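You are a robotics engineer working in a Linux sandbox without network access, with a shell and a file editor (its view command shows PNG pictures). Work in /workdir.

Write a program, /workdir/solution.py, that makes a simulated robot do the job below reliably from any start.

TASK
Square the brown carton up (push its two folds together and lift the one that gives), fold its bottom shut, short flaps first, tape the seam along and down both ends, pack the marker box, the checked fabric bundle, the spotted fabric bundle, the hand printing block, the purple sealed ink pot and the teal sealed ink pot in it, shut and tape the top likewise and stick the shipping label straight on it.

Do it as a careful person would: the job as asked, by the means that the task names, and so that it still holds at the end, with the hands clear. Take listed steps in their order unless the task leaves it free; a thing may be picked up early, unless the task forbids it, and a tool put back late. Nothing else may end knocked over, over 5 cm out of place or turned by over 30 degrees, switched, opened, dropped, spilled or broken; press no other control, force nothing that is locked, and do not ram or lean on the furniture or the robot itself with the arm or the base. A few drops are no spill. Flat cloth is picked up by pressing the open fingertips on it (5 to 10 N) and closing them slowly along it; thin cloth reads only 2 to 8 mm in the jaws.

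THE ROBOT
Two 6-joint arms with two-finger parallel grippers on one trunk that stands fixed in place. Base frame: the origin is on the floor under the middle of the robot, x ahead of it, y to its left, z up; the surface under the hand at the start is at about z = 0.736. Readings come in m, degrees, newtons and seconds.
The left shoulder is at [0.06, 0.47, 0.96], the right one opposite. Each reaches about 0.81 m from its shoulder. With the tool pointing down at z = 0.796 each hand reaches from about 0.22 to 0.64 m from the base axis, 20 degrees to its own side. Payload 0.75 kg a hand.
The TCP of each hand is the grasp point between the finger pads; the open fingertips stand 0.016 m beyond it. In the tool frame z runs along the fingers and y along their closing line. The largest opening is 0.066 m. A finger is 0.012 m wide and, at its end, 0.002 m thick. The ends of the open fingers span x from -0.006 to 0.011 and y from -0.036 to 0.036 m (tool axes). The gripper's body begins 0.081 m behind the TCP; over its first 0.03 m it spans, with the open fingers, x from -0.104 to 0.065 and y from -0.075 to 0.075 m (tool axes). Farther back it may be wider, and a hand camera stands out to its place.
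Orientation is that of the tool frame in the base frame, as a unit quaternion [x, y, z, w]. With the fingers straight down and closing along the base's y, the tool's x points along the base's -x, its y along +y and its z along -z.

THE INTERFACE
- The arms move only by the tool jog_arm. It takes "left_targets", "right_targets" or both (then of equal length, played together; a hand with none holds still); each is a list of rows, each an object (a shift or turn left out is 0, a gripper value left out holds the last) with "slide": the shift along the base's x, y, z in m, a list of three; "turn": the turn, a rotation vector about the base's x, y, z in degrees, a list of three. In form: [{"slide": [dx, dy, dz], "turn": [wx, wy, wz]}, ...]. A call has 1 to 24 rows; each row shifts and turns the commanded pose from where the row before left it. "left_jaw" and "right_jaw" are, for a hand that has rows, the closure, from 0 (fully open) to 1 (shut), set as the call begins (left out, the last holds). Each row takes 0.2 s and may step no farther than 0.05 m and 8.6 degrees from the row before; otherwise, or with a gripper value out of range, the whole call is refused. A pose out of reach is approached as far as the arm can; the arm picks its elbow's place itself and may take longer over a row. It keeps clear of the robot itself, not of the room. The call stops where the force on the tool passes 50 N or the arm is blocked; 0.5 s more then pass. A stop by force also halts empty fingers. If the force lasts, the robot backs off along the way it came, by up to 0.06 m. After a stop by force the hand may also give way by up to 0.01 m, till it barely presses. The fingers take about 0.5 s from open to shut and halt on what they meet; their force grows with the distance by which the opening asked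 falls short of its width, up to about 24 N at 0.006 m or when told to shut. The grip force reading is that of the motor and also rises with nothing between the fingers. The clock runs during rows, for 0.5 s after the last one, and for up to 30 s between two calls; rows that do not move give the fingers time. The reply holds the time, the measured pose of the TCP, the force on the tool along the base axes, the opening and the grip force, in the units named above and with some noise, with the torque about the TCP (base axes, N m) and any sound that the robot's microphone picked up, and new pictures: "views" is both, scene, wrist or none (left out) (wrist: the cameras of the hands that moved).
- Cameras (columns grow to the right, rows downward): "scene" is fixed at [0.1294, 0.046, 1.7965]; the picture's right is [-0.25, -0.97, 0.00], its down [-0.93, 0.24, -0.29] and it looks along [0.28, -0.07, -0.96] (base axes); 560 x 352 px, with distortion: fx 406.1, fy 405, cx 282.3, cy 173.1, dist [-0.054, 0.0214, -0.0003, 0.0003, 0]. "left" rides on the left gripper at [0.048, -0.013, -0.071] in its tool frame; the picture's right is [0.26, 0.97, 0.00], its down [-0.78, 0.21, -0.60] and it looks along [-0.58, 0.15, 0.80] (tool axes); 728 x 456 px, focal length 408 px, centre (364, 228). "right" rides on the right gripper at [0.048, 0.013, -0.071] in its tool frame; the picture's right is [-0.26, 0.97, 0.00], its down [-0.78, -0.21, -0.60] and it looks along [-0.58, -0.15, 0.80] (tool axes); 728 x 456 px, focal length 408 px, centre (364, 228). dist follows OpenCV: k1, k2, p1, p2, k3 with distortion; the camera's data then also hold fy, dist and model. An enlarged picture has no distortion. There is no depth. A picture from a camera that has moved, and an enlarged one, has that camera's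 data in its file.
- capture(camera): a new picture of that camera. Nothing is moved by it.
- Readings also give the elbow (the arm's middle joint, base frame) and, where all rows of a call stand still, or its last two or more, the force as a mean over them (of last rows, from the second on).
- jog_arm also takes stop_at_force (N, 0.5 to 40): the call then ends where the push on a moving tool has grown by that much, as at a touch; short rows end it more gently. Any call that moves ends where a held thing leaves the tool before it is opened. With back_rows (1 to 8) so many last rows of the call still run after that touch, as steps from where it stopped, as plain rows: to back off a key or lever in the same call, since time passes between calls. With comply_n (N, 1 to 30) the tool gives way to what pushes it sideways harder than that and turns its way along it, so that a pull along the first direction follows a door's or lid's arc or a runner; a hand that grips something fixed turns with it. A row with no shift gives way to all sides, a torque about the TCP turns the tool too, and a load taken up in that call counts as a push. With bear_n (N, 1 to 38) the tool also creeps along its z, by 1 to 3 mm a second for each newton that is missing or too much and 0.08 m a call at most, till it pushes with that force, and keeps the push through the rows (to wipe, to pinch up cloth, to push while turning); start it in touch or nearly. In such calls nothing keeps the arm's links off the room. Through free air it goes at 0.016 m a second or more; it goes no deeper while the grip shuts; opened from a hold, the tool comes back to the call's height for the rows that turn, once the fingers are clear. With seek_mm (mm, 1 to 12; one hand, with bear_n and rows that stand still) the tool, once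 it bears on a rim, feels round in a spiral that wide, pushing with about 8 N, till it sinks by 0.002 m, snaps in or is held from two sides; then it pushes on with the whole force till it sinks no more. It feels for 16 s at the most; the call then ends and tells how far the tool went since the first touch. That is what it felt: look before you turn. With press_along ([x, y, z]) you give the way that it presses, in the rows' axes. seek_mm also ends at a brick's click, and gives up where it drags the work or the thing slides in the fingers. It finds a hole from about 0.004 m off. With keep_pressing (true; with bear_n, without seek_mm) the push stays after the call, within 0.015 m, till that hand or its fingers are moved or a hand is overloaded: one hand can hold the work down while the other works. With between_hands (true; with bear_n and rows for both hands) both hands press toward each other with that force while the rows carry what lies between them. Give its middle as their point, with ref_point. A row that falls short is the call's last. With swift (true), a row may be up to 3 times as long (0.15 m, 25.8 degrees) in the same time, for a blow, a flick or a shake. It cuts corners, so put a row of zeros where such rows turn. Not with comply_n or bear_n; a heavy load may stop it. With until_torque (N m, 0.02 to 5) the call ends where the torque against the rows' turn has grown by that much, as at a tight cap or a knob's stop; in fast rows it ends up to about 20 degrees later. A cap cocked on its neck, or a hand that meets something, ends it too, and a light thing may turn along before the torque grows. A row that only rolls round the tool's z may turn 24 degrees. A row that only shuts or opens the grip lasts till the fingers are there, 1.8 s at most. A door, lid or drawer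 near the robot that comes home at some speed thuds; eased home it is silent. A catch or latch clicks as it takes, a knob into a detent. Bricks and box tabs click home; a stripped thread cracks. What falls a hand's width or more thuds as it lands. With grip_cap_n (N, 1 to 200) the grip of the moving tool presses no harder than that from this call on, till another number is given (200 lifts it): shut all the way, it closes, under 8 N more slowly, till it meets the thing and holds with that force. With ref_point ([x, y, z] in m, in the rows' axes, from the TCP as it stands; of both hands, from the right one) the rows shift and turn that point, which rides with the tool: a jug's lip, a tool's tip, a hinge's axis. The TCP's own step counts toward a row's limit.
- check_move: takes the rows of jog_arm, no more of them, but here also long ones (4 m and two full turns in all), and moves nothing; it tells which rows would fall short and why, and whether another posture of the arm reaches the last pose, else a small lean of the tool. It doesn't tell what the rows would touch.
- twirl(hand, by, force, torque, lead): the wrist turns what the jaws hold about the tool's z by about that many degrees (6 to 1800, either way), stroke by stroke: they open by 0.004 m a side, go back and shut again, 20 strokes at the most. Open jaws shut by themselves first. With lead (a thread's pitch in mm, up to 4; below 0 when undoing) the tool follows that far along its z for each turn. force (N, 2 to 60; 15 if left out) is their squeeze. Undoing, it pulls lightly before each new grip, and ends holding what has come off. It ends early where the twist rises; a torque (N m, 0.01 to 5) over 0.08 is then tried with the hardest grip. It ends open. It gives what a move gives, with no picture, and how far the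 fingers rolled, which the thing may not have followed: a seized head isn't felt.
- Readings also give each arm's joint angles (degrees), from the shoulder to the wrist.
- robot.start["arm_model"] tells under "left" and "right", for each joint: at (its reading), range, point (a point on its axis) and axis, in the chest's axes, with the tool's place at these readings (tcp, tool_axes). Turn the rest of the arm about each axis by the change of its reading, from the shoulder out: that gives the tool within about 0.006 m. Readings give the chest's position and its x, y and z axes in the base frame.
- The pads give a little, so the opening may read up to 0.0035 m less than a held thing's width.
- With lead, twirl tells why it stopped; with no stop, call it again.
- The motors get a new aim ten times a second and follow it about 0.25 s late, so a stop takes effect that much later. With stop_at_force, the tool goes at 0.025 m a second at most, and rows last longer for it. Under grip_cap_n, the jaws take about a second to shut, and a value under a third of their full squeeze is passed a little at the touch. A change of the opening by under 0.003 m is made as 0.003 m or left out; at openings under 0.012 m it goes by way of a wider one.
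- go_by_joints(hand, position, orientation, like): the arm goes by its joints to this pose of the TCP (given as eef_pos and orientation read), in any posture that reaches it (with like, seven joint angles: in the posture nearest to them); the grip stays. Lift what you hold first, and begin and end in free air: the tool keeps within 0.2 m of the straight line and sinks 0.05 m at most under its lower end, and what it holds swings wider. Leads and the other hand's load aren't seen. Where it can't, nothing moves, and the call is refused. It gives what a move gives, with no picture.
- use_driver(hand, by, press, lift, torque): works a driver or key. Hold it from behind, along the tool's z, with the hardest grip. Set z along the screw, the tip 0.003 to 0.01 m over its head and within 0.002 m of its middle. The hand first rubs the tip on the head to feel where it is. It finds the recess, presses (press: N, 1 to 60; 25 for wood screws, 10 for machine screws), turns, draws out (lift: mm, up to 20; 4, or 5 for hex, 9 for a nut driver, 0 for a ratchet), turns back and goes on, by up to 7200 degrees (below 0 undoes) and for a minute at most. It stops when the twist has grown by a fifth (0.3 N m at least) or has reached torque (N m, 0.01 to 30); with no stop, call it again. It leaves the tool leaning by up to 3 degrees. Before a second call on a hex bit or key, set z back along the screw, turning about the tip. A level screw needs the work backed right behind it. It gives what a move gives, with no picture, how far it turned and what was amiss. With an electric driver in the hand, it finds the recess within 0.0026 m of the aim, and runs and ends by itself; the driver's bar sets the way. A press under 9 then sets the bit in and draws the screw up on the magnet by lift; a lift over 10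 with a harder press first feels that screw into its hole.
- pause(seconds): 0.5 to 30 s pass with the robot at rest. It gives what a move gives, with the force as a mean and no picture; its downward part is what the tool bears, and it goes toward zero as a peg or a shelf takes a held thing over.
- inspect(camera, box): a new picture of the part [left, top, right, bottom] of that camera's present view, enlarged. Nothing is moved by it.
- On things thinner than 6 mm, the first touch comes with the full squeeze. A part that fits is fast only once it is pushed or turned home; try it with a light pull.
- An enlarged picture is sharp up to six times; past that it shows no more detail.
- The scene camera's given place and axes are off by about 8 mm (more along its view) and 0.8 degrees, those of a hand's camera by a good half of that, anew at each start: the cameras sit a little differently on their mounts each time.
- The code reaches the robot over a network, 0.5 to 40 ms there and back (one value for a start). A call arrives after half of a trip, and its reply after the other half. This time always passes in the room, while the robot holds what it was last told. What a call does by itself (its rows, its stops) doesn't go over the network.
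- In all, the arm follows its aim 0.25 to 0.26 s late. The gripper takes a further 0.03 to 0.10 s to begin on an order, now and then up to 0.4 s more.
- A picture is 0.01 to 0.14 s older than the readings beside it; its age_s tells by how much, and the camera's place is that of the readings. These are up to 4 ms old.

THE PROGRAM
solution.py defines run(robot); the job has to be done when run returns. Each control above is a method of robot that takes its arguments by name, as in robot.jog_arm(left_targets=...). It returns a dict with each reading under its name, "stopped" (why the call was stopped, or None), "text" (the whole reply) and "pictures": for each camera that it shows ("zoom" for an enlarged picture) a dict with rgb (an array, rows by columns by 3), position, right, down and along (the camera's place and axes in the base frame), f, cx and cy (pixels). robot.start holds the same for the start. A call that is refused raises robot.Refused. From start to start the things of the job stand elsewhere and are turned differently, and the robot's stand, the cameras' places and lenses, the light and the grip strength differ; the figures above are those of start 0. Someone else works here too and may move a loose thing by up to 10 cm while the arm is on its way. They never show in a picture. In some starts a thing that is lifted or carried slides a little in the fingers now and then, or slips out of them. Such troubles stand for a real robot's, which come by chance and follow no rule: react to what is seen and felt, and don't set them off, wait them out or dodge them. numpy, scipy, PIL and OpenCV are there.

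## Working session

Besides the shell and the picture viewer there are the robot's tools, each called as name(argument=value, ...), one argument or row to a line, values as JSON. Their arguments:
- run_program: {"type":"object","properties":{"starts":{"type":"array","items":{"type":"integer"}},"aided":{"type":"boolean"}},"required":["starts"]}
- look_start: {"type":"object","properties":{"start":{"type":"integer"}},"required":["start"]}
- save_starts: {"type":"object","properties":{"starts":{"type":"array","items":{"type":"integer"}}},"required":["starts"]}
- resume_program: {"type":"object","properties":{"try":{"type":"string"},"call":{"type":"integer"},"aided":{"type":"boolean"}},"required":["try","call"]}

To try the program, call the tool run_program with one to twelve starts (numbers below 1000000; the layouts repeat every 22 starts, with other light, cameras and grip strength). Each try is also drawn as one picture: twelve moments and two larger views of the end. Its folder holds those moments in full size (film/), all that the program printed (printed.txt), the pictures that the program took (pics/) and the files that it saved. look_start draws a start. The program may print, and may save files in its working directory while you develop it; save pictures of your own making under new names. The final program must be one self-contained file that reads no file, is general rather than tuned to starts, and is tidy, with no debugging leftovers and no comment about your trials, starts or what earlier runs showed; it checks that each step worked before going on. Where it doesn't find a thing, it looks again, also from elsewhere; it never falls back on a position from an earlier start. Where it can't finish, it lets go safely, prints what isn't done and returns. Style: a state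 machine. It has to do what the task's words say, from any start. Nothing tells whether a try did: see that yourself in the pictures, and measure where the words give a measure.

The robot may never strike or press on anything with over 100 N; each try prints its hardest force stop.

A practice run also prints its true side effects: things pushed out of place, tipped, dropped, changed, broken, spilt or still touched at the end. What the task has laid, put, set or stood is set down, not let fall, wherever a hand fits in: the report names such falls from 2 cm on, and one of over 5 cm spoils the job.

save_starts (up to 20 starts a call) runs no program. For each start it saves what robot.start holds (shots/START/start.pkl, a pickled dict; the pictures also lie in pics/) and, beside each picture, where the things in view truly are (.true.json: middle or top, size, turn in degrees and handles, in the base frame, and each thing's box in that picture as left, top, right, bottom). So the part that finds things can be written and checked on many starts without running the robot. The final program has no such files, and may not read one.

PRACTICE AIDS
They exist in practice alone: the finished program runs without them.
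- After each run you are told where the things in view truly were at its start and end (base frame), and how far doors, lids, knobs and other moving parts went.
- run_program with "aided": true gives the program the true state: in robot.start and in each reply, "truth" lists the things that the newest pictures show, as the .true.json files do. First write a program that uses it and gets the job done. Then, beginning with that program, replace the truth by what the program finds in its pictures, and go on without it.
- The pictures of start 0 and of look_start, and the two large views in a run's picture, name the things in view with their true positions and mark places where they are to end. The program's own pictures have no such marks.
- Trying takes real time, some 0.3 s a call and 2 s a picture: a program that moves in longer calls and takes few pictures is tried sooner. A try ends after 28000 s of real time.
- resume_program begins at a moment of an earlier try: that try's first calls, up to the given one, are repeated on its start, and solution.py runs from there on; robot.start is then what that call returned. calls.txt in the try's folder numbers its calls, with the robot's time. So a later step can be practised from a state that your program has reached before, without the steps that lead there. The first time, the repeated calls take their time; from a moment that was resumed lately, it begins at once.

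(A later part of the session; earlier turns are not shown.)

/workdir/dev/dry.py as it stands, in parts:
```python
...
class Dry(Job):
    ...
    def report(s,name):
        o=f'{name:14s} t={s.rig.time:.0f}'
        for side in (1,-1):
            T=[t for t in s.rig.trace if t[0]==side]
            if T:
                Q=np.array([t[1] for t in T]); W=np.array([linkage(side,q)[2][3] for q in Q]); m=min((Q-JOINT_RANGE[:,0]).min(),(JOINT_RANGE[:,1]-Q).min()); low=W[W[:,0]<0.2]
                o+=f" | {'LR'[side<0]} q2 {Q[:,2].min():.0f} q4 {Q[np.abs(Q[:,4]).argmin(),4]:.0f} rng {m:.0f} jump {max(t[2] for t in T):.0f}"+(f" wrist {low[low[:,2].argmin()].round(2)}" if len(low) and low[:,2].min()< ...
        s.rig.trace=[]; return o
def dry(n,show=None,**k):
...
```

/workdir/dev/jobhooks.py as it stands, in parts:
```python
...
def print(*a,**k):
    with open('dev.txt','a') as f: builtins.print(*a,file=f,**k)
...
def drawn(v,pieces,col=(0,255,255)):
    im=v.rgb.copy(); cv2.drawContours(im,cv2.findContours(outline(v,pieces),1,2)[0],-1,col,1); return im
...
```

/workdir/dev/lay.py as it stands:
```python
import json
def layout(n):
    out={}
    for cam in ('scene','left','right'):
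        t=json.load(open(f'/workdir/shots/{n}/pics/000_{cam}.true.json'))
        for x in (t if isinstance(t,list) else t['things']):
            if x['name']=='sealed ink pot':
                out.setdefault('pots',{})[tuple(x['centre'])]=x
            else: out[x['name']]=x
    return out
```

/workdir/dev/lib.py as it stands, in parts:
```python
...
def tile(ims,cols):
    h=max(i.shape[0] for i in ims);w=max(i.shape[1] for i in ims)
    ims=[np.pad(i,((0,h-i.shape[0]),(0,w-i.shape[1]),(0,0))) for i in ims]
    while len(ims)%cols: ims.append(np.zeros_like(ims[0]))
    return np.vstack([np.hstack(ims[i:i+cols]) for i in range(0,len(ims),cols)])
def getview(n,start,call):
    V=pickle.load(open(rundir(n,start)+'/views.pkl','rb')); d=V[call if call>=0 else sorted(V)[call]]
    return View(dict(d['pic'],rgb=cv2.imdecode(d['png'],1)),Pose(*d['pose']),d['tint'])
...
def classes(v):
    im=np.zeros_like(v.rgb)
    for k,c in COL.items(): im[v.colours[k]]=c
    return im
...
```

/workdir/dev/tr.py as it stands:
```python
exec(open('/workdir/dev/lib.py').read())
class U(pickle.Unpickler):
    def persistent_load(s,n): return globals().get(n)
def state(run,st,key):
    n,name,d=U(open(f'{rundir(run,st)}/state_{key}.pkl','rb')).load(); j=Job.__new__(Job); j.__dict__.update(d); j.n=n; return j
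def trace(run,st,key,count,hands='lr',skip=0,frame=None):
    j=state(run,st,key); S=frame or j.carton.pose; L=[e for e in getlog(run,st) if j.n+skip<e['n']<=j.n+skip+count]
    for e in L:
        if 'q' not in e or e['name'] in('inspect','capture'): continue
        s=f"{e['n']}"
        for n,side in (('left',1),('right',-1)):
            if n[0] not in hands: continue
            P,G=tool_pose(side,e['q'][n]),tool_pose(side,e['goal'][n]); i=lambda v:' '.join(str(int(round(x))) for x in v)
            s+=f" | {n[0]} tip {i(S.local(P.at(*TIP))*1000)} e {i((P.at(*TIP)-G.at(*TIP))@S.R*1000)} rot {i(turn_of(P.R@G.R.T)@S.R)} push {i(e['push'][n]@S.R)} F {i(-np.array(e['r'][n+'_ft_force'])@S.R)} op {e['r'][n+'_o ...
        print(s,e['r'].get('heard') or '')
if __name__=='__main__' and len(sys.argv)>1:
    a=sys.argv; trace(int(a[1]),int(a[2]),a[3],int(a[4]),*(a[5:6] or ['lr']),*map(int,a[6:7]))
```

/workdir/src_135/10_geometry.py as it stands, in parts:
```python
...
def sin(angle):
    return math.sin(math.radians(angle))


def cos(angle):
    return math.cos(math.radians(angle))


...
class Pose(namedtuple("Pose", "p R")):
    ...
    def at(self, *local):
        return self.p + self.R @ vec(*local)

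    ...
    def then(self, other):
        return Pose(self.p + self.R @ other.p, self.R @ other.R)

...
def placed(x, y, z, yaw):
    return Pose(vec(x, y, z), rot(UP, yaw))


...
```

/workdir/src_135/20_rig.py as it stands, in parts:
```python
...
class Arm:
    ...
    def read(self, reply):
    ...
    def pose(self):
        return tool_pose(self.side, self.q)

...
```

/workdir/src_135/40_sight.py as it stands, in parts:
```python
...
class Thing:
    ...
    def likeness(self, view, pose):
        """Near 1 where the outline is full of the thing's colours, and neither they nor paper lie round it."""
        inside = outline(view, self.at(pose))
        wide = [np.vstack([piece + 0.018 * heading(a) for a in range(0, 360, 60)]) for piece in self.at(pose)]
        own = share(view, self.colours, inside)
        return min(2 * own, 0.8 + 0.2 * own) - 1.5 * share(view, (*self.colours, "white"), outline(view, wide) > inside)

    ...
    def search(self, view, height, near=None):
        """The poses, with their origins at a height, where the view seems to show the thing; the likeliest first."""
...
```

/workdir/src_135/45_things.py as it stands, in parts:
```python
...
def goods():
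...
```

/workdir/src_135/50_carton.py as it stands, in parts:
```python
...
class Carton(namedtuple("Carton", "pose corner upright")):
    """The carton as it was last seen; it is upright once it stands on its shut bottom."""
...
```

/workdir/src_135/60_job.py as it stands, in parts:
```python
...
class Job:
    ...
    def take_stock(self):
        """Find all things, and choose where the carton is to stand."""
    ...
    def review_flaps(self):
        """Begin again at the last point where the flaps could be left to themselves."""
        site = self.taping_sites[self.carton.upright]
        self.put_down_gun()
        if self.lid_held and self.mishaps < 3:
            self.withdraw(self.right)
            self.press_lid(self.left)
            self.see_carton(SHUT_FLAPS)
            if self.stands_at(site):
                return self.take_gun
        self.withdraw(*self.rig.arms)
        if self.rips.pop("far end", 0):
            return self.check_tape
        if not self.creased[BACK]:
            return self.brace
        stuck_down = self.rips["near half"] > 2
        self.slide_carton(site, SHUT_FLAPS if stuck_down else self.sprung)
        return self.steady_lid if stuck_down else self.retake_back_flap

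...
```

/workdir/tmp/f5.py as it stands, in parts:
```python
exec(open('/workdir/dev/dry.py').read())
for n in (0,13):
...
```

```bash
cd /workdir; sed -n 2,46p runs/135_start31/dev.txt | cut -c1-150; python3 dev/tr.py 135 31 fold_front 24 | cut -c1-210
```

```text
      card 0.97 table 0.022   42  seen [0.579 0.012] 16 th 2/None err [-4. -4.  4.] 0.3 t0 
== 42 take_stock t=68 k=1.10
== 58 line_up t=68 k=1.10
      card 0.97 table 0.020   59  seen [0.579 0.012] 16 th 2/None err [-4. -4.  0.] 0.2 t0 
    cc [0.4 0.5 0.1]
   table seen 0.7326 felt 0.7323 0.7326 edge 0.283 2
== 74 square_up t=104 k=1.10
      card 0.98 table 0.009   100  seen [ 0.634 -0.013] -2 th 22/None err [  1.  -4. -12.] -1.7 t6 
== 100 stand_up t=136 k=1.10
    cc [-0.3 -0.  -0. ]
      card 0.86 table 0.070   115  seen [ 0.43  -0.004] -1 th 38/39 err [ 2. -7. -9.] 1.8 t89 bb-3
== 115 crease_walls t=160 k=1.10
      card 0.83 table 0.078   127  seen [ 0.393 -0.045] -1 th 87/88 err [-0. -4. -1.] 0.6 t89 bb-3
== 127 fold_left t=189 k=1.10
      card 0.93 table 0.053   146  seen [ 0.392 -0.043] -4 th 87/88 err [-2. -2. -2.] -0.8 t90 lb85
== 146 fold_right t=217 k=0.95
== 157 carry_over t=238 k=0.86
      card 0.93 table 0.016   158  seen [ 0.399 -0.034] -2 th 90/88 err [-2. -4. -6.] -0.0 t90 bb44 rb89
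      card 0.76 table 0.042   167  seen [ 0.417 -0.055] 49 th 90/88 err [-3. -4. -8.] 0.2 t90 lb89 bb44 rb89
== 167 fold_front t=256 k=0.86
      lid r lag [-5.  6.  0.]
== 180 fold_back t=273 k=0.99
      card 0.90 table 0.032   184  seen [ 0.424 -0.056] 52 th 90/88 err [-3. -5.  0.] -1.0 t90 bb23 ft4
      lid l lag [-3. -6.  2.]
      card 0.67 table 0.038   196  seen [ 0.425 -0.052] 51 th 90/88 err [-3.  1.  0.] -2.2 t90 
      site off 16 0
fold_back: the carton has strayed from its place
       
== 197 review_flaps t=301 k=0.69
      card 0.95 table 0.044   205  seen [ 0.421 -0.056] 51 th 90/None err [-4. -4. -1.] -0.8 t90 
      site off 14 1
    cc [0.7 0.1 0.3]
      card 0.95 table 0.041   220  seen [ 0.405 -0.049] 52 th 90/None err [-5. -4. -1.] -0.4 t90 
== 220 retake_back_flap t=335 k=0.69
== 228 fold_front1 t=354 k=0.69
      lid r lag [0. 3. 3.]
== 241 fold_back1 t=370 k=0.55
      card 0.89 table 0.018   245  seen [ 0.422 -0.058] 50 th 90/89 err [-4. -4. -1.] -0.1 t90 bb46
      lid l lag [-1. -2.  2.]
      card 0.69 table 0.019   257  seen [ 0.424 -0.056] 49 th 90/89 err [-3. -1. -1.] -0.6 t90 
      site off 16 -1
fold_back: the carton has strayed from its place
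       
== 258 review_flaps1 t=398 k=0.55
      card 0.96 table 0.041   266  seen [ 0.421 -0.058] 49 th 90/None err [-4. -2. -1.] -0.8 t90 
168 | l tip 83 66 193 e 6 0 2 rot 0 1 1 push 0 0 -6 F -5 -5 -9 op 3.2 | r tip -126 44 229 e -2 -1 -1 rot 0 0 0 push 0 0 0 F 9 0 2 op 65.3 
169 | l tip 84 66 193 e 7 0 2 rot 0 0 1 push -5 0 0 F -7 -1 2 op 3.2 | r tip -109 44 228 e -1 -1 -2 rot 0 0 0 push 5 0 -1 F 17 -1 0 op 64.0 
170 | l tip 85 66 193 e 8 0 2 rot 0 0 1 push -6 0 0 F -8 1 1 op 3.2 | r tip -96 43 224 e -2 -2 -2 rot 0 0 0 push 6 0 -4 F 17 0 -2 op 64.0 
171 | l tip 85 66 193 e 8 0 2 rot 0 0 1 push -6 0 0 F -7 0 1 op 3.2 | r tip -83 42 214 e -1 -3 -4 rot 0 0 -1 push 6 0 -6 F 15 0 -4 op 64.5 
172 | l tip 85 66 193 e 8 0 2 rot 0 0 1 push -5 0 0 F -7 -1 0 op 3.2 | r tip -74 40 201 e -2 -5 -8 rot 0 1 -1 push 5 0 -8 F 15 1 -4 op 64.7 
173 | l tip 87 66 193 e 10 -1 2 rot 0 0 1 push -2 0 0 F -6 -3 0 op 2.9 | r tip -68 38 188 e -4 -7 -7 rot 0 1 -1 push 2 0 -9 F 15 1 -8 op 64.5 
174 | l tip 92 65 192 e 15 -1 1 rot 0 0 2 push 0 0 0 F -3 -2 -1 op 2.9 | r tip -63 37 182 e -2 -8 0 rot 0 0 0 push 0 0 -7 F 7 4 -17 op 64.9 
175 | l tip 83 66 193 e 6 0 2 rot 0 0 1 push 0 0 -6 F -2 1 -8 op 2.9 | r tip -95 -40 228 e 0 0 1 rot 0 0 0 push 0 0 0 F 9 -4 2 op 65.5 
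176 | l tip 82 66 193 e 5 -1 2 rot 0 0 1 push 0 0 0 F -1 1 -1 op 2.9 | r tip -83 -41 218 e -1 -1 0 rot 0 0 0 push 0 0 0 F 11 -3 0 op 65.3 
177 | l tip 82 66 193 e 5 0 2 rot 0 0 1 push -3 0 0 F -3 2 0 op 2.9 | r tip -73 -42 204 e -1 -2 -4 rot 0 0 0 push 3 0 -5 F 13 -2 -2 op 65.1 
178 | l tip 83 66 192 e 6 0 2 rot 0 1 1 push -2 0 0 F -3 0 -1 op 2.9 | r tip -67 -44 189 e -3 -4 -7 rot 0 1 0 push 2 0 -8 F 14 -2 -6 op 65.1 
179 | l tip 86 66 192 e 9 -1 1 rot -1 3 2 push 0 0 0 F 0 2 -3 op 2.7 | r tip -62 -47 182 e -1 -7 0 rot 0 0 -1 push 0 0 -8 F 3 3 -15 op 65.9 
180 | l tip 86 66 192 e 9 -1 1 rot -1 3 2 push 0 0 0 F 0 3 -3 op 2.7 | r tip -62 -47 181 e -1 -7 -1 rot 0 0 -1 push 0 0 -15 F 4 2 -15 op 65.9 
181 | l tip 85 66 192 e 6 -1 -1 rot 0 0 0 push 0 0 0 F 4 14 8 op 2.7 | r tip -63 -49 179 e -2 -9 -3 rot 0 0 -1 push 0 0 -15 F -2 4 -14 op 65.9 
182 | l tip 84 66 197 e 5 0 3 rot 0 1 1 push 0 0 0 F 1 7 3 op 35.5 | r tip -63 -49 179 e -2 -9 -3 rot -1 0 -1 push 0 0 -15 F -3 3 -14 op 65.9 
183 | l tip 68 141 263 e 1 0 -1 rot 0 0 0 push 0 0 0 F -1 2 7 op 35.7 | r tip -63 -49 179 e -2 -9 -3 rot -1 0 -1 push 0 0 -15 F -2 4 -15 op 65.9 
185 | l tip -29 115 374 e -1 0 -1 rot 0 0 0 push 0 0 0 F 4 0 4 op 35.7 | r tip -63 -49 179 e -2 -9 -3 rot -1 0 -1 push 0 0 -15 F -2 4 -15 op 65.9 
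186 | l tip -83 163 323 e -1 0 0 rot 0 0 0 push 0 0 0 F 3 2 6 op 35.7 | r tip -63 -49 179 e -2 -9 -3 rot -1 0 -1 push 0 0 -15 F -2 3 -15 op 65.9 
187 | l tip 57 208 315 e 0 1 1 rot 0 0 0 push 0 0 0 F 1 2 6 op 35.7 | r tip -63 -49 179 e -2 -9 -3 rot -1 0 -1 push 0 0 -15 F -3 2 -14 op 65.9 
188 | l tip 64 47 255 e 0 0 1 rot 0 0 0 push 0 0 0 F -2 -12 1 op 35.7 | r tip -63 -49 179 e -2 -9 -3 rot -1 0 -1 push 0 0 -15 F -2 4 -15 op 65.9 
189 | l tip 26 47 233 e 1 1 -5 rot 1 0 0 push -4 0 -4 F -9 -14 0 op 36.7 | r tip -63 -50 179 e -2 -10 -3 rot -1 0 -1 push 0 0 -15 F -2 2 -14 op 65.9 
190 | l tip 16 46 220 e 3 1 -5 rot 1 0 1 push -3 0 -5 F -5 -4 -7 op 36.3 | r tip -63 -49 179 e -2 -9 -3 rot -1 0 -1 push 0 0 -15 F -1 3 -15 op 65.9 
191 | l tip 10 46 204 e 5 1 -6 rot 1 0 0 push -2 0 -6 F -2 0 -9 op 36.3 | r tip -63 -49 179 e -2 -9 -3 rot -1 0 -1 push 0 0 -15 F -2 3 -15 op 65.9 
```

```bash
cd /workdir; sed -n 428,548p src/60_job.py
```

```text
    @staticmethod
    def check_pinch(arm):
        if not 0.0012 < arm.opening < 0.008:
            raise Trouble(f"the {arm.name} hand does not hold the flap")

    # ---- folding the flaps

    def bend(self, stroke, folds, brace=None):
        """Fold a flap with the force that its crease takes, while the other hand braces the carton against it."""
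        arm, rest = stroke.arm, self.creased[stroke.flap.index] / 2
        for fold in folds:
            outward, force = stroke.flap.outward(fold), stroke.force(fold - rest) * self.crease_strength
            arm.push_point, arm.push = TIP + stroke.aside * Y, -force * outward
            goals, ways = {arm: stroke.pose(fold)}, {arm: -outward}
            if brace:
                brace.push_point, brace.push = brace.goal.local(stroke.point(fold)), force * level(outward)
                goals[brace], ways[brace] = brace.goal, level(outward)
            self.rig.move(goals, speed=0.04)
            if any(norm(hand.goal.p - hand.pose.p) > 0.018 for hand in goals):
                raise Trouble("the flap does not give")
            self.creased[stroke.flap.index] = max(fold, 2 * rest)
            lack = sum(hand.lag() @ way for hand, way in ways.items()) / sum((hand.give(way) for hand, way in ways.items()), 0.001)
            self.crease_strength = np.clip(self.crease_strength + 0.6 * lack / stroke.force(max(fold, 20)), 0.55, 1.7)

    @property
    def sprung(self):
        """The flaps' folds when no hand holds them; a long flap that leans in traps the short ones."""
        folds = self.creased / 2
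        return (85, 85, *folds[BACK:]) if folds[BACK] > 15 else folds

    def press_lid(self, arm):
        """Bear down on the shut flaps."""
        arm.relax(-BEARING * UP)
        self.rig.hold(*self.rig.arms, rows=2)
        if abs(arm.lag()[2]) > 0.009:
            raise Trouble(f"the {arm.name} hand does not rest on the shut flaps")

    def brace(self):
        """Hold the standing carton by its back flap, and draw it to its place if it has strayed."""
        rig, right = self.rig, self.right
        self.see_carton(self.sprung, sheared=not self.carton.upright)
        pinch = self.carton.back_pinch(0)
        over = pinch.moved(self.carton.pose.R @ vec(0, -0.035, 0.06))
        rig.swing({right: posture(-1, over.moved(self.carton.pose.R @ vec(-0.03, -0.065, 0.01)))}, jaws={right: 0.046})
        rig.move({right: over}, speed=0.08)
        rig.settle(right, within=0.002)
        self.confirm_carton(self.sprung)
        rig.move({right: pinch}, speed=0.06)
        rig.grip({right: SHUT})
        self.check_pinch(right)
        site = self.standing_sites[1] if self.carton.upright else placed(self.standing_sites[0].p[0], FOLDING_Y, self.table, -4)
        placed_well = Carton(site, 90, self.carton.upright).sheared(self.carton.corner)
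        if not self.stands_at(placed_well.pose, 1.5):
            self.carton = placed_well
            rig.move({right: [pinch.moved(0.003 * UP), self.carton.back_pinch(0).moved(0.003 * UP), self.carton.back_pinch(0)]}, speed=0.04)
            rig.settle(right, within=0.003)
            self.see_carton(self.sprung, sheared=not self.carton.upright)
        if self.carton.upright and self.goods:
            return self.let_go
        return self.fold_left if self.carton.square else self.crease_walls

    @property
    def left_stroke(self):
        flap = self.carton.flaps[LEFT]
        return Stroke(self.left, flap, 0.05, HALF_WIDE - 0.016, pitched(flap.inward, STRADDLE), -0.019)

    def fold_left(self):
        """Shut the left flap with the front finger, from so near the back wall that the push does not shear the tube.
        The jaws then stand astride the back flap, and pinch it."""
        rig, left, right = self.rig, self.left, self.right
        self.carton = self.carton.sheared(90)
        stroke = self.left_stroke
        rig.swing({left: posture(1, stroke.pose(0, 0.04).moved(0.08 * UP), -1)}, jaws={left: -2 * stroke.aside})
        rig.move({left: stroke.pose(0, 0.04)}, speed=0.08)
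        rig.settle(left)
        rig.move({left: stroke.pose(0)}, speed=0.05)
        self.bend(stroke, (5, 15, 30, 45, 60, 75), right)
        right.relax()
        left.push = left.push * 0.6
        rig.move({left: stroke.pose(90), right: right.goal}, speed=0.04)
        rig.settle(left, within=0.002, gain=0.5)
        rig.grip({left: SHUT})
        self.check_pinch(left)
        left.relax()
        rig.grip({left: SHUT, right: 0.046})
        rig.move({right: [right.goal.moved(self.carton.pose.R @ shift) for shift in (vec(0, -0.035, 0.06), vec(-0.03, -0.1, 0.07))]}, speed=0.08)
        self.park(right)
        self.see_carton((80, *self.sprung[RIGHT:]), sheared=True)
        if not self.carton.square:
            self.creased[LEFT] = 0
            raise Trouble("the carton has gone out of square")
        return self.fold_right

    def fold_right(self):
        """Shut the right flap, and lever the back flap over both short ones so that it holds them down."""
        rig, left, right, axes = self.rig, self.left, self.right, self.carton.pose.R
        stroke = Stroke(right, self.carton.flaps[RIGHT], 0.06, 0.02, axes @ pitched(Y, 64))
        rig.swing({right: posture(-1, stroke.pose(0, 0.02).moved(0.07 * UP))}, jaws={right: SHUT})
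        rig.move({right: [stroke.pose(0, 0.02), stroke.pose(0, 0.003)]}, speed=0.08)
        self.bend(stroke, (15, 30, 45, 60, 75, 88), left)
        if right.lag()[2] < -0.003:  # The flap has caught on the back wall; drawing it outward squares the tube.
            rig.move({right: stroke._replace(radius=0.05).pose(90)}, speed=0.02)
        left.relax()
        back = self.carton.flaps[BACK]
        left.push_point, left.push, pinch = left.goal.local(back.hinge), -6 * UP, left.goal
        for fold, torque in ((20, 0.5), (LEVERED, 0.6)):
            left.twist = torque * back.axis
            rig.move({left: pinch.swung(back.hinge, back.axis, fold)}, speed=0.04)
        self.creased[BACK], self.levered = LEVERED, True
        self.check_pinch(left)
        right.relax()
        rig.move({right: [right.goal.moved(axes @ shift) for shift in (vec(0, -0.02, 0.025), vec(-0.01, -0.08, 0.04), vec(-0.01, -0.08, 0.11))]}, speed=0.08)
        return self.carry_over

    def carry_over(self):
        """Carry the carton by its long flaps to where the tape gun can get round it."""
        rig, left, right = self.rig, self.left, self.right
        self.see_carton((88, 88, LEVERED, 0))
        site, pinch = self.taping_sites[self.carton.upright], self.carton.pinch(-1)
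        rig.move({right: pinch.moved(0.06 * UP)}, jaws={right: 0.036})
```

```bash
cd /workdir; grep -n "def stands_at" -A12 src/60_job.py; for f in runs/{128,133,135}_start*/dev.txt; do awk '/== .* fold_back/{f=1} /== .* (take_gun|review)/{f=0} f&&/site off/{printf "%s/%s ",$3,$4}' $f; done; echo; cat > tmp/s1.py <<'E'
exec(open('/workdir/dev/dry.py').read())
# how far can the carton be off the taping site?
for up in (0,1):
  for d in ((0,0,0),(0.015,0,0),(0.022,0,0),(0.03,0,0),(0.04,0,0),(-0.02,0,0),(-0.03,0,0),(0,0.03,0),(0,-0.03,0),(0.015,0,8),(0.015,0,-8),(0.025,-0.015,-5),(0.025,0.015,5)):
    j=Dry(9); j.take_stock(); site=j.taping_sites[up]; j.carton=Carton(site.then(placed(d[0],d[1],0,d[2])),90,bool(up)); j.rig.trace=[]; s=j.steady_lid; msg=''
    try:
        while s.__name__!='check_tape': s=s()
    except Trouble as e: msg=s.__name__+' '+str(e)
    print(up,d,j.report('')[20:],msg)
E
python3 tmp/s1.py
```

```text
193:    def stands_at(self, site, slack=1):
194-        return norm(level(self.carton.pose.p - site.p)) < 0.015 * slack and abs(self.carton.pose.yaw - site.yaw) < 4 * slack
195-
196-    def check_site(self, site, slack=1):
197-        if not self.stands_at(site, slack):
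198-            raise Trouble("the carton has strayed from its place")
199-
200-    # ---- getting ready
201-
202-    def get_ready(self):
203-        rig = self.rig
204-        for arm in rig.arms:
205-            rig.go_by_joints(arm, PARKED)
7/3 4/-0 4/-1 4/-1 7/1 2/-1 5/1 2/0 10/3 4/0 5/1 5/-0 2/3 7/0 4/0 6/-0 0/1 5/-1 2/-0 3/2 5/0 2/0 2/1 5/-1 5/0 2/3 3/1 8/1 7/1 9/-0 4/1 4/1 6/1 5/5 7/4 2/1 4/2 5/1 11/2 5/1 3/1 5/1 2/1 5/3 2/1 9/-0 9/2 4/4 5/-0 7/-0 4/0 4/1 4/0 2/1 5/1 5/1 2/-0 16/0 16/-1 21/-1 16/0 15/-1 6/1 5/0 2/1 8/0 3/0 10/3 2/1 3/0 5/3 0/1 4/2 
0 (0, 0, 0) | L q2 74 q4 34 rng 26 jump 7 | R q2 55 q4 8 rng 7 jump 8 
0 (0.015, 0, 0) | L q2 73 q4 34 rng 26 jump 7 | R q2 49 q4 8 rng 7 jump 8 
0 (0.022, 0, 0) | L q2 73 q4 34 rng 26 jump 7 | R q2 46 q4 8 rng 6 jump 8 
0 (0.03, 0, 0) | L q2 73 q4 34 rng 26 jump 7 | R q2 42 q4 8 rng 6 jump 8 
0 (0.04, 0, 0) | L q2 73 q4 34 rng 26 jump 7 | R q2 36 q4 8 rng 5 jump 8 
0 (-0.02, 0, 0) | L q2 74 q4 34 rng 26 jump 7 | R q2 61 q4 8 rng 9 jump 8 
0 (-0.03, 0, 0) | L q2 73 q4 34 rng 26 jump 7 | R q2 64 q4 8 rng 9 jump 8 
0 (0, 0.03, 0) | L q2 83 q4 32 rng 26 jump 7 | R q2 43 q4 8 rng 1 jump 8 
0 (0, -0.03, 0) | L q2 62 q4 37 rng 26 jump 7 | R q2 53 q4 8 rng 12 jump 8 
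0 (0.015, 0, 8) | L q2 81 q4 32 rng 26 jump 7 | R q2 32 q4 8 rng 4 jump 8 
0 (0.015, 0, -8) | L q2 86 q4 34 rng 30 jump 5 | R q2 66 q4 12 rng 17 jump 8 tape_seam the right hand cannot reach [ 0.47 -0.09  1.11]
0 (0.025, -0.015, -5) | L q2 61 q4 36 rng 30 jump 7 | R q2 55 q4 12 rng 1 jump 8 tape_seam the right hand cannot reach [ 0.47 -0.07  1.12]
0 (0.025, 0.015, 5) | L q2 83 q4 32 rng 26 jump 6 | R q2 40 q4 8 rng 10 jump 8 
1 (0, 0, 0) | L q2 82 q4 20 rng 26 jump 7 | R q2 61 q4 8 rng 16 jump 8 
1 (0.015, 0, 0) | L q2 81 q4 20 rng 26 jump 7 | R q2 56 q4 8 rng 14 jump 8 
1 (0.022, 0, 0) | L q2 81 q4 20 rng 26 jump 7 | R q2 54 q4 8 rng 14 jump 8 
1 (0.03, 0, 0) | L q2 81 q4 20 rng 26 jump 7 | R q2 50 q4 8 rng 13 jump 8 
1 (0.04, 0, 0) | L q2 81 q4 20 rng 26 jump 7 | R q2 46 q4 8 rng 12 jump 8 
1 (-0.02, 0, 0) | L q2 81 q4 20 rng 26 jump 7 | R q2 68 q4 8 rng 18 jump 8 
1 (-0.03, 0, 0) | L q2 81 q4 20 rng 26 jump 7 | R q2 70 q4 8 rng 19 jump 8 
1 (0, 0.03, 0) | L q2 91 q4 17 rng 26 jump 7 | R q2 51 q4 8 rng 8 jump 8 
1 (0, -0.03, 0) | L q2 71 q4 23 rng 26 jump 7 | R q2 67 q4 8 rng 19 jump 8 
1 (0.015, 0, 8) | L q2 89 q4 18 rng 26 jump 7 | R q2 53 q4 8 rng 8 jump 8 
1 (0.015, 0, -8) | L q2 95 q4 21 rng 30 jump 5 | R q2 78 q4 12 rng 25 jump 8 tape_seam the right hand cannot reach [ 0.46 -0.07  1.02]
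1 (0.025, -0.015, -5) | L q2 70 q4 22 rng 25 jump 7 | R q2 37 q4 8 rng 5 jump 8 
1 (0.025, 0.015, 5) | L q2 91 q4 17 rng 26 jump 7 | R q2 58 q4 8 rng 16 jump 8 
```

```bash
cd /workdir; cat > tmp/s1.py <<'E'
exec(open('/workdir/dev/dry.py').read())
import re
up=int(sys.argv[1]); j0=Dry(9); j0.take_stock()
for d in [(0,0)]+[(-0.005+0.021*cos(a),-0.007+0.021*sin(a)) for a in range(0,360,45)]:
  row=f'{up} {d[0]*1000:3.0f} {d[1]*1000:3.0f} '
  for yaw in (-7,-5,-3,0,4,6,8):
    j=Dry(9); j.taping_sites=j0.taping_sites; j.label=j0.label; site=j.taping_sites[up]; j.carton=Carton(site.then(placed(d[0],d[1],0,yaw)),90,bool(up)); j.rig.trace=[]; s=j.steady_lid; msg=''
    try:
        while s.__name__!='check_tape': s=s()
    except Trouble as e: msg='X'+s.__name__[5:8]
    r=j.report('').split('| R')[1]; row+=f" {yaw}:{re.search(r'q2 (\d+)',r)[1]}/{re.search(r'rng (-?\d+)',r)[1]}{msg:4s}"
  print(row)
E
(python3 tmp/s1.py 0 > tmp/a0 & python3 tmp/s1.py 1 > tmp/a1; wait); cat tmp/a0 tmp/a1
```

```text
0   0   0  -7:69/20Xsea -5:66/23Xsea -3:44/2     0:55/7     4:51/10     6:47/7     8:42/4    
0  16  -7  -7:63/19Xsea -5:60/22Xsea -3:39/2     0:51/8     4:42/9     6:36/6     8:29/2    
0  10   8  -7:67/18Xsea -5:64/21Xsea -3:61/1Xsea 0:48/5     4:48/11     6:44/8     8:39/5    
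0  -5  14  -7:72/19Xsea -5:70/21Xsea -3:67/0Xsea 0:52/5     4:56/12     6:52/10     8:48/7    
0 -20   8  -7:75/21Xsea -5:73/24Xsea -3:50/1     0:59/7     4:60/12     6:57/9     8:53/6    
0 -26  -7  -7:75/24Xsea -5:51/0     -3:57/5     0:65/10     4:60/10     6:57/7     8:53/3    
0 -20 -22  -7:71/1Xsea -5:54/3     -3:59/7     0:61/13     4:55/7     6:51/4     8:47/0    
0  -5 -28  -7:66/1Xsea -5:50/4     -3:56/8     0:55/12     4:47/6     6:42/2     8:37/-1Xsea
0  10 -22  -7:62/22Xsea -5:40/2     -3:48/5     0:50/11     4:41/7     6:35/3     8:27/0    
1   0   0  -7:81/26Xsea -5:45/3     -3:52/8     0:61/16     4:66/17     6:63/13     8:59/8    
1  16  -7  -7:76/26Xsea -5:39/3     -3:48/9     0:58/16     4:59/15     6:55/10     8:51/6    
1  10   8  -7:79/26Xsea -5:77/2Xsea -3:45/5     0:56/13     4:64/18     6:61/14     8:57/10    
1  -5  14  -7:84/26Xsea -5:82/1Xsea -3:49/5     0:59/13     4:70/20     6:67/16     8:64/12    
1 -20   8  -7:87/26Xsea -5:50/1     -3:57/7     0:65/16     4:74/20     6:71/16     8:68/11    
1 -26  -7  -7:52/1     -5:58/7     -3:64/13     0:71/20     4:73/17     6:70/13     8:68/8    
1 -20 -22  -7:54/5     -5:60/11     -3:66/16     0:73/22     4:69/13     6:66/8     8:63/3    
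1  -5 -28  -7:50/6     -5:57/11     -3:63/16     0:69/20     4:63/11     6:60/6     8:56/1    
1  10 -22  -7:40/2     -5:48/8     -3:55/13     0:64/20     4:59/12     6:55/7     8:51/2    
```

```bash
cd /workdir; grep -n "stands_at\|check_site" src/60_job.py; sed -n '/---- packing/,/---- labelling/p' src/60_job.py; sed -n 88,104p runs/135_start32/dev.txt | cut -c1-160
```

```text
193:    def stands_at(self, site, slack=1):
196:    def check_site(self, site, slack=1):
197:        if not self.stands_at(site, slack):
481:        if not self.stands_at(placed_well.pose, 1.5):
609:        self.check_site(self.taping_sites[self.carton.upright])
621:            if self.stands_at(site):
860:        if not self.stands_at(site, slack):
955:        self.check_site(self.standing_sites[1], 2)
1010:        return self.take_good if self.stands_at(self.standing_sites[1], 1.5) else self.brace
    # ---- packing

    def let_go(self):
        rig, right = self.rig, self.right
        rig.grip({right: 0.046})
        rig.move({right: [right.goal.moved(self.carton.pose.R @ shift) for shift in (vec(0, -0.035, 0.06), vec(-0.03, -0.1, 0.07))]}, speed=0.08)
        self.park(right)
        return self.take_good

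    def best_grip(self, good, pose, grips):
        """Of some grips on a good at a pose, the hand's pose that is easiest and keeps clear, and its merit."""
        hand, carton = hand_points(good.gape), [np.vstack(self.carton.pieces())]

        def merit(grip):
            q, points = posture(1, grip), grip.points(hand)
            if ease(q) < -20:
                return -200
            room = min(self.room(points, good), clearance(points, carton) - 0.009, 0.004)
            return min(ease(q), 3) + 1500 * room - 25 * abs(grip.R[2, 1]) - 0.01 * abs(q[5] + 40)

        best = max((pose.then(placed(0, 0, 0, turn)).then(grip) for grip in grips for turn in range(0, 360, good.period)), key=merit)
        return best, merit(best)

    def square_grip(self, good):
        """The grip with which a good can be stowed, if the hand can take it so where it lies."""
        grip = self.best_grip(good, good.pose, good.square_grips)[0]
        return grip if ease(posture(1, grip)) > -2 else None

    @property
    def above_pick(self):
        """Higher than the carton's flaps, and a little farther from them."""
        return lifted(1, self.pick.moved(0.1 * level(shoulder(1) - self.pick.p)), 0.235)

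    def grip_good(self, grip):
        rig, left, good = self.rig, self.left, self.goods[0]
        self.pick, over = grip, grip.moved(0.045 * UP)
        rig.swing({left: posture(1, self.above_pick)}, jaws={left: good.gape - 0.007 * (self.mishaps % 2)})
        rig.move({left: over})
        rig.settle(left)
        self.confirm(good, rig.look(left))
        for height in (0.028, 0.014, 0):
            rig.move({left: grip.moved(height * UP)}, speed=0.04)
            if left.lag()[2] < -0.008:
                raise Trouble(f"the fingers do not get down beside the {good.name}")
        rig.settle(left, within=0.002, tries=1)
        rig.grip({left: SHUT}, grip_cap_n=good.squeeze)

    def take_good(self):
        rig, left, good = self.rig, self.left, self.goods[0]
        self.see_carton()
        self.check_site(self.standing_sites[1], 2)
        self.find(good, left)
        if self.carton.contains(good.pose.p):
            return self.next_good
        grip = self.square_grip(good)
        if not grip:
            return self.draw_good_near
        self.grip_good(grip)
        self.check_good()
        rig.move({left: grip.moved(0.045 * UP)}, speed=0.05)
        self.check_good()
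        rig.move({left: self.above_pick}, speed=0.12)
        return self.stow_good

    def draw_good_near(self):
        """Take a good that lies too far off for a square grip any way at all, and slide it to a better place."""
        rig, left, good = self.rig, self.left, self.goods[0]
        grip, start = self.best_grip(good, good.pose, good.far_grips)[0], good.pose
        body = np.array(list(itertools.product(*np.linspace(good.low, good.high, 5).T)))
        home = bearing(shoulder(1) - start.p)

        def hand(pose):
            return pose.then(start.inverse().then(grip))

        def merit(pose):
            swept = np.vstack([start.toward(pose, done).points(body) for done in (0.5, 1)])
            room = min(self.room(swept, good), clearance(swept, [np.vstack(self.carton.pieces())]), 0.008)
            return (self.best_grip(good, pose, [good.grip()])[1] + self.best_grip(good, pose, [start.inverse().then(grip)])[1]
                    + 1000 * room - 40 * norm(pose.p - start.p) - 0.02 * abs(wrap(pose.yaw - start.yaw)))

        shifts = [np.zeros(3)] + [length * heading(home + aside) for length in (0.025, 0.05, 0.08) for aside in (-50, 0, 50)]
        end = max((start.swung(start.p, UP, turn).moved(shift) for shift in shifts for turn in range(-45, 46, 15)), key=merit)
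        self.grip_good(grip)
        rig.move({left: [hand(start.toward(end, done)).moved(0.002 * (done < 1) * UP) for done in (0, 0.33, 0.67, 1)]}, speed=0.04)
        self.withdraw(left)
        self.find(good, left)
        if not self.square_grip(good):
            raise Trouble(f"the {good.name} is still out of reach")
        return self.take_good

    def put_down_good(self):
        """If the left hand holds a good, put it back where it lay."""
        rig, left = self.rig, self.left
        if left.holds and left.opening > 0.01 and self.pick:
            if norm(left.goal.p - self.pick.p) > 0.06:
                self.rise(left)
                rig.swing({left: posture(1, self.above_pick)}, speed=0.12)
                rig.move({left: self.pick.moved(0.045 * UP)}, speed=0.12)
            place, self.pick = self.pick, None
            rig.move({left: place}, speed=0.03)

    def review_good(self):
        self.put_down_good()
        self.withdraw(*self.rig.arms)
        self.see_carton()
        return self.take_good if self.stands_at(self.standing_sites[1], 1.5) else self.brace

    def check_good(self):
        if abs(self.left.opening - self.goods[0].width + 0.002) > 0.006:
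            raise Trouble(f"the {self.goods[0].name} is not in the hand")

    def stow_good(self):
        rig, left, good, carton = self.rig, self.left, self.goods[0], self.carton.pose
        hand = carton.then(good.stowed())
        inward = carton.R @ (-0.25 * good.slot.p[1] * Y)
        entry = tip_at(carton.at(0, 0.025 - good.along, 0.23), carton.R @ pitched(-Y, good.lean + 12))
        rig.swing({left: posture(1, entry)}, speed=0.12)
        self.confirm_carton()
        self.check_good()
        rig.move({left: hand.moved(inward + 0.12 * UP)}, speed=0.06)
        rig.settle(left)
        for height in (0.09, 0.07, 0.05, 0.03, 0.01):
            rig.move({left: hand.moved(inward * min(1, height / 0.1) + height * UP)}, speed=0.05)
            if height > 0.02 and left.lag()[2] < -0.01:
                raise Trouble("the hand does not go into the carton")
        rig.move({left: hand.moved(-0.001 * UP)}, speed=0.02)
        rig.settle(left, within=0.002, tries=1)
        rig.grip({left: good.width + 0.009})
        rig.move({left: [hand.moved(inward * 0.5 + 0.05 * UP), hand.moved(inward + 0.12 * UP), entry]}, speed=0.07)
        rig.grip({left: SHUT}, grip_cap_n=good.squeeze)
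        if left.opening > 0.01:
            raise Trouble(f"the {good.name} has come out again")
        rig.grip({left: WIDE}, grip_cap_n=200)
        self.park(left)
        return self.next_good

    def next_good(self):
        self.goods.pop(0)
        self.pick = None
        self.end_stage()
        return self.take_good if self.goods else self.brace

    # ---- labelling
== 443 stow_good2 t=668 k=0.76
    cc [0.2 0.1 0.3]
    in: mark [ 41. -52.  16.] 0 chec [42. 61. 22.] 0 spot [-35.  63.  22.] 0 
== 460 next_good2 t=698 k=0.76
== 460 take_good4 t=698 k=0.76
      card 0.80 table 0.026   461  seen [ 0.386 -0.001] 1 th 90/None err [ 0. -6.  2.] -1.3 t90 
      site off 1 -1
== 467 draw_good_near1 t=698 k=0.76
draw_good_near: the left hand cannot reach [ 0.32 -0.01  0.99]
== 468 review_good t=704 k=0.76
      card 0.80 table 0.026   475  seen [ 0.386 -0.001] 1 th 90/None err [ 0. -6.  2.] -1.2 t90 
      site off 1 -1
== 475 take_good5 t=713 k=0.76
      card 0.80 table 0.026   476  seen [ 0.386 -0.001] 1 th 90/None err [ 0. -7.  2.] -1.3 t90 
      site off 1 -1
== 478 draw_good_near2 t=713 k=0.76
draw_good_near: the left hand cannot reach [ 0.32 -0.01  0.99]
```

```bash
cd /workdir; cat > tmp/l7.py <<'E'
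exec(open('/workdir/dev/cv.py').read())
j=state(135,32,'take_good4'); g=j.goods[0]; print(g.pose.p,g.pose.yaw); j2=state(135,32,'draw_good_near1'); print(j2.goods[0].pose.p)
ims=[]
for k in range(462,468):
    v=getview(135,32,k); print(k,round(g.likeness(v,g.pose),2),round(g.likeness(v,j2.goods[0].pose),2),[(p.p.round(2),round(g.likeness(v,p),2)) for p in g.search(v,j.table)])
    if k in (462,467): ims+=[x for x in (drawn(v,g.at(g.pose)+g.at(j2.goods[0].pose)),classes(v))]
out(tile(ims,2))
E
python3 tmp/l7.py
```

```text
[0.5227 0.2115 0.7375] 12.356015244784887
[ 0.4483 -0.3663  0.7381]
462 0.58 0.0 [(array([0.52, 0.21, 0.74]), 0.4)]
463 0.6 0.0 []
464 0.59 0.0 []
465 0.94 0.0 []
466 0.0 0.73 [(array([ 0.45, -0.37,  0.74]), 0.73), (array([ 0.54, -0.4 ,  0.74]), 0.44)]
467 0.0 0.69 [(array([ 0.45, -0.37,  0.74]), 0.7)]
```

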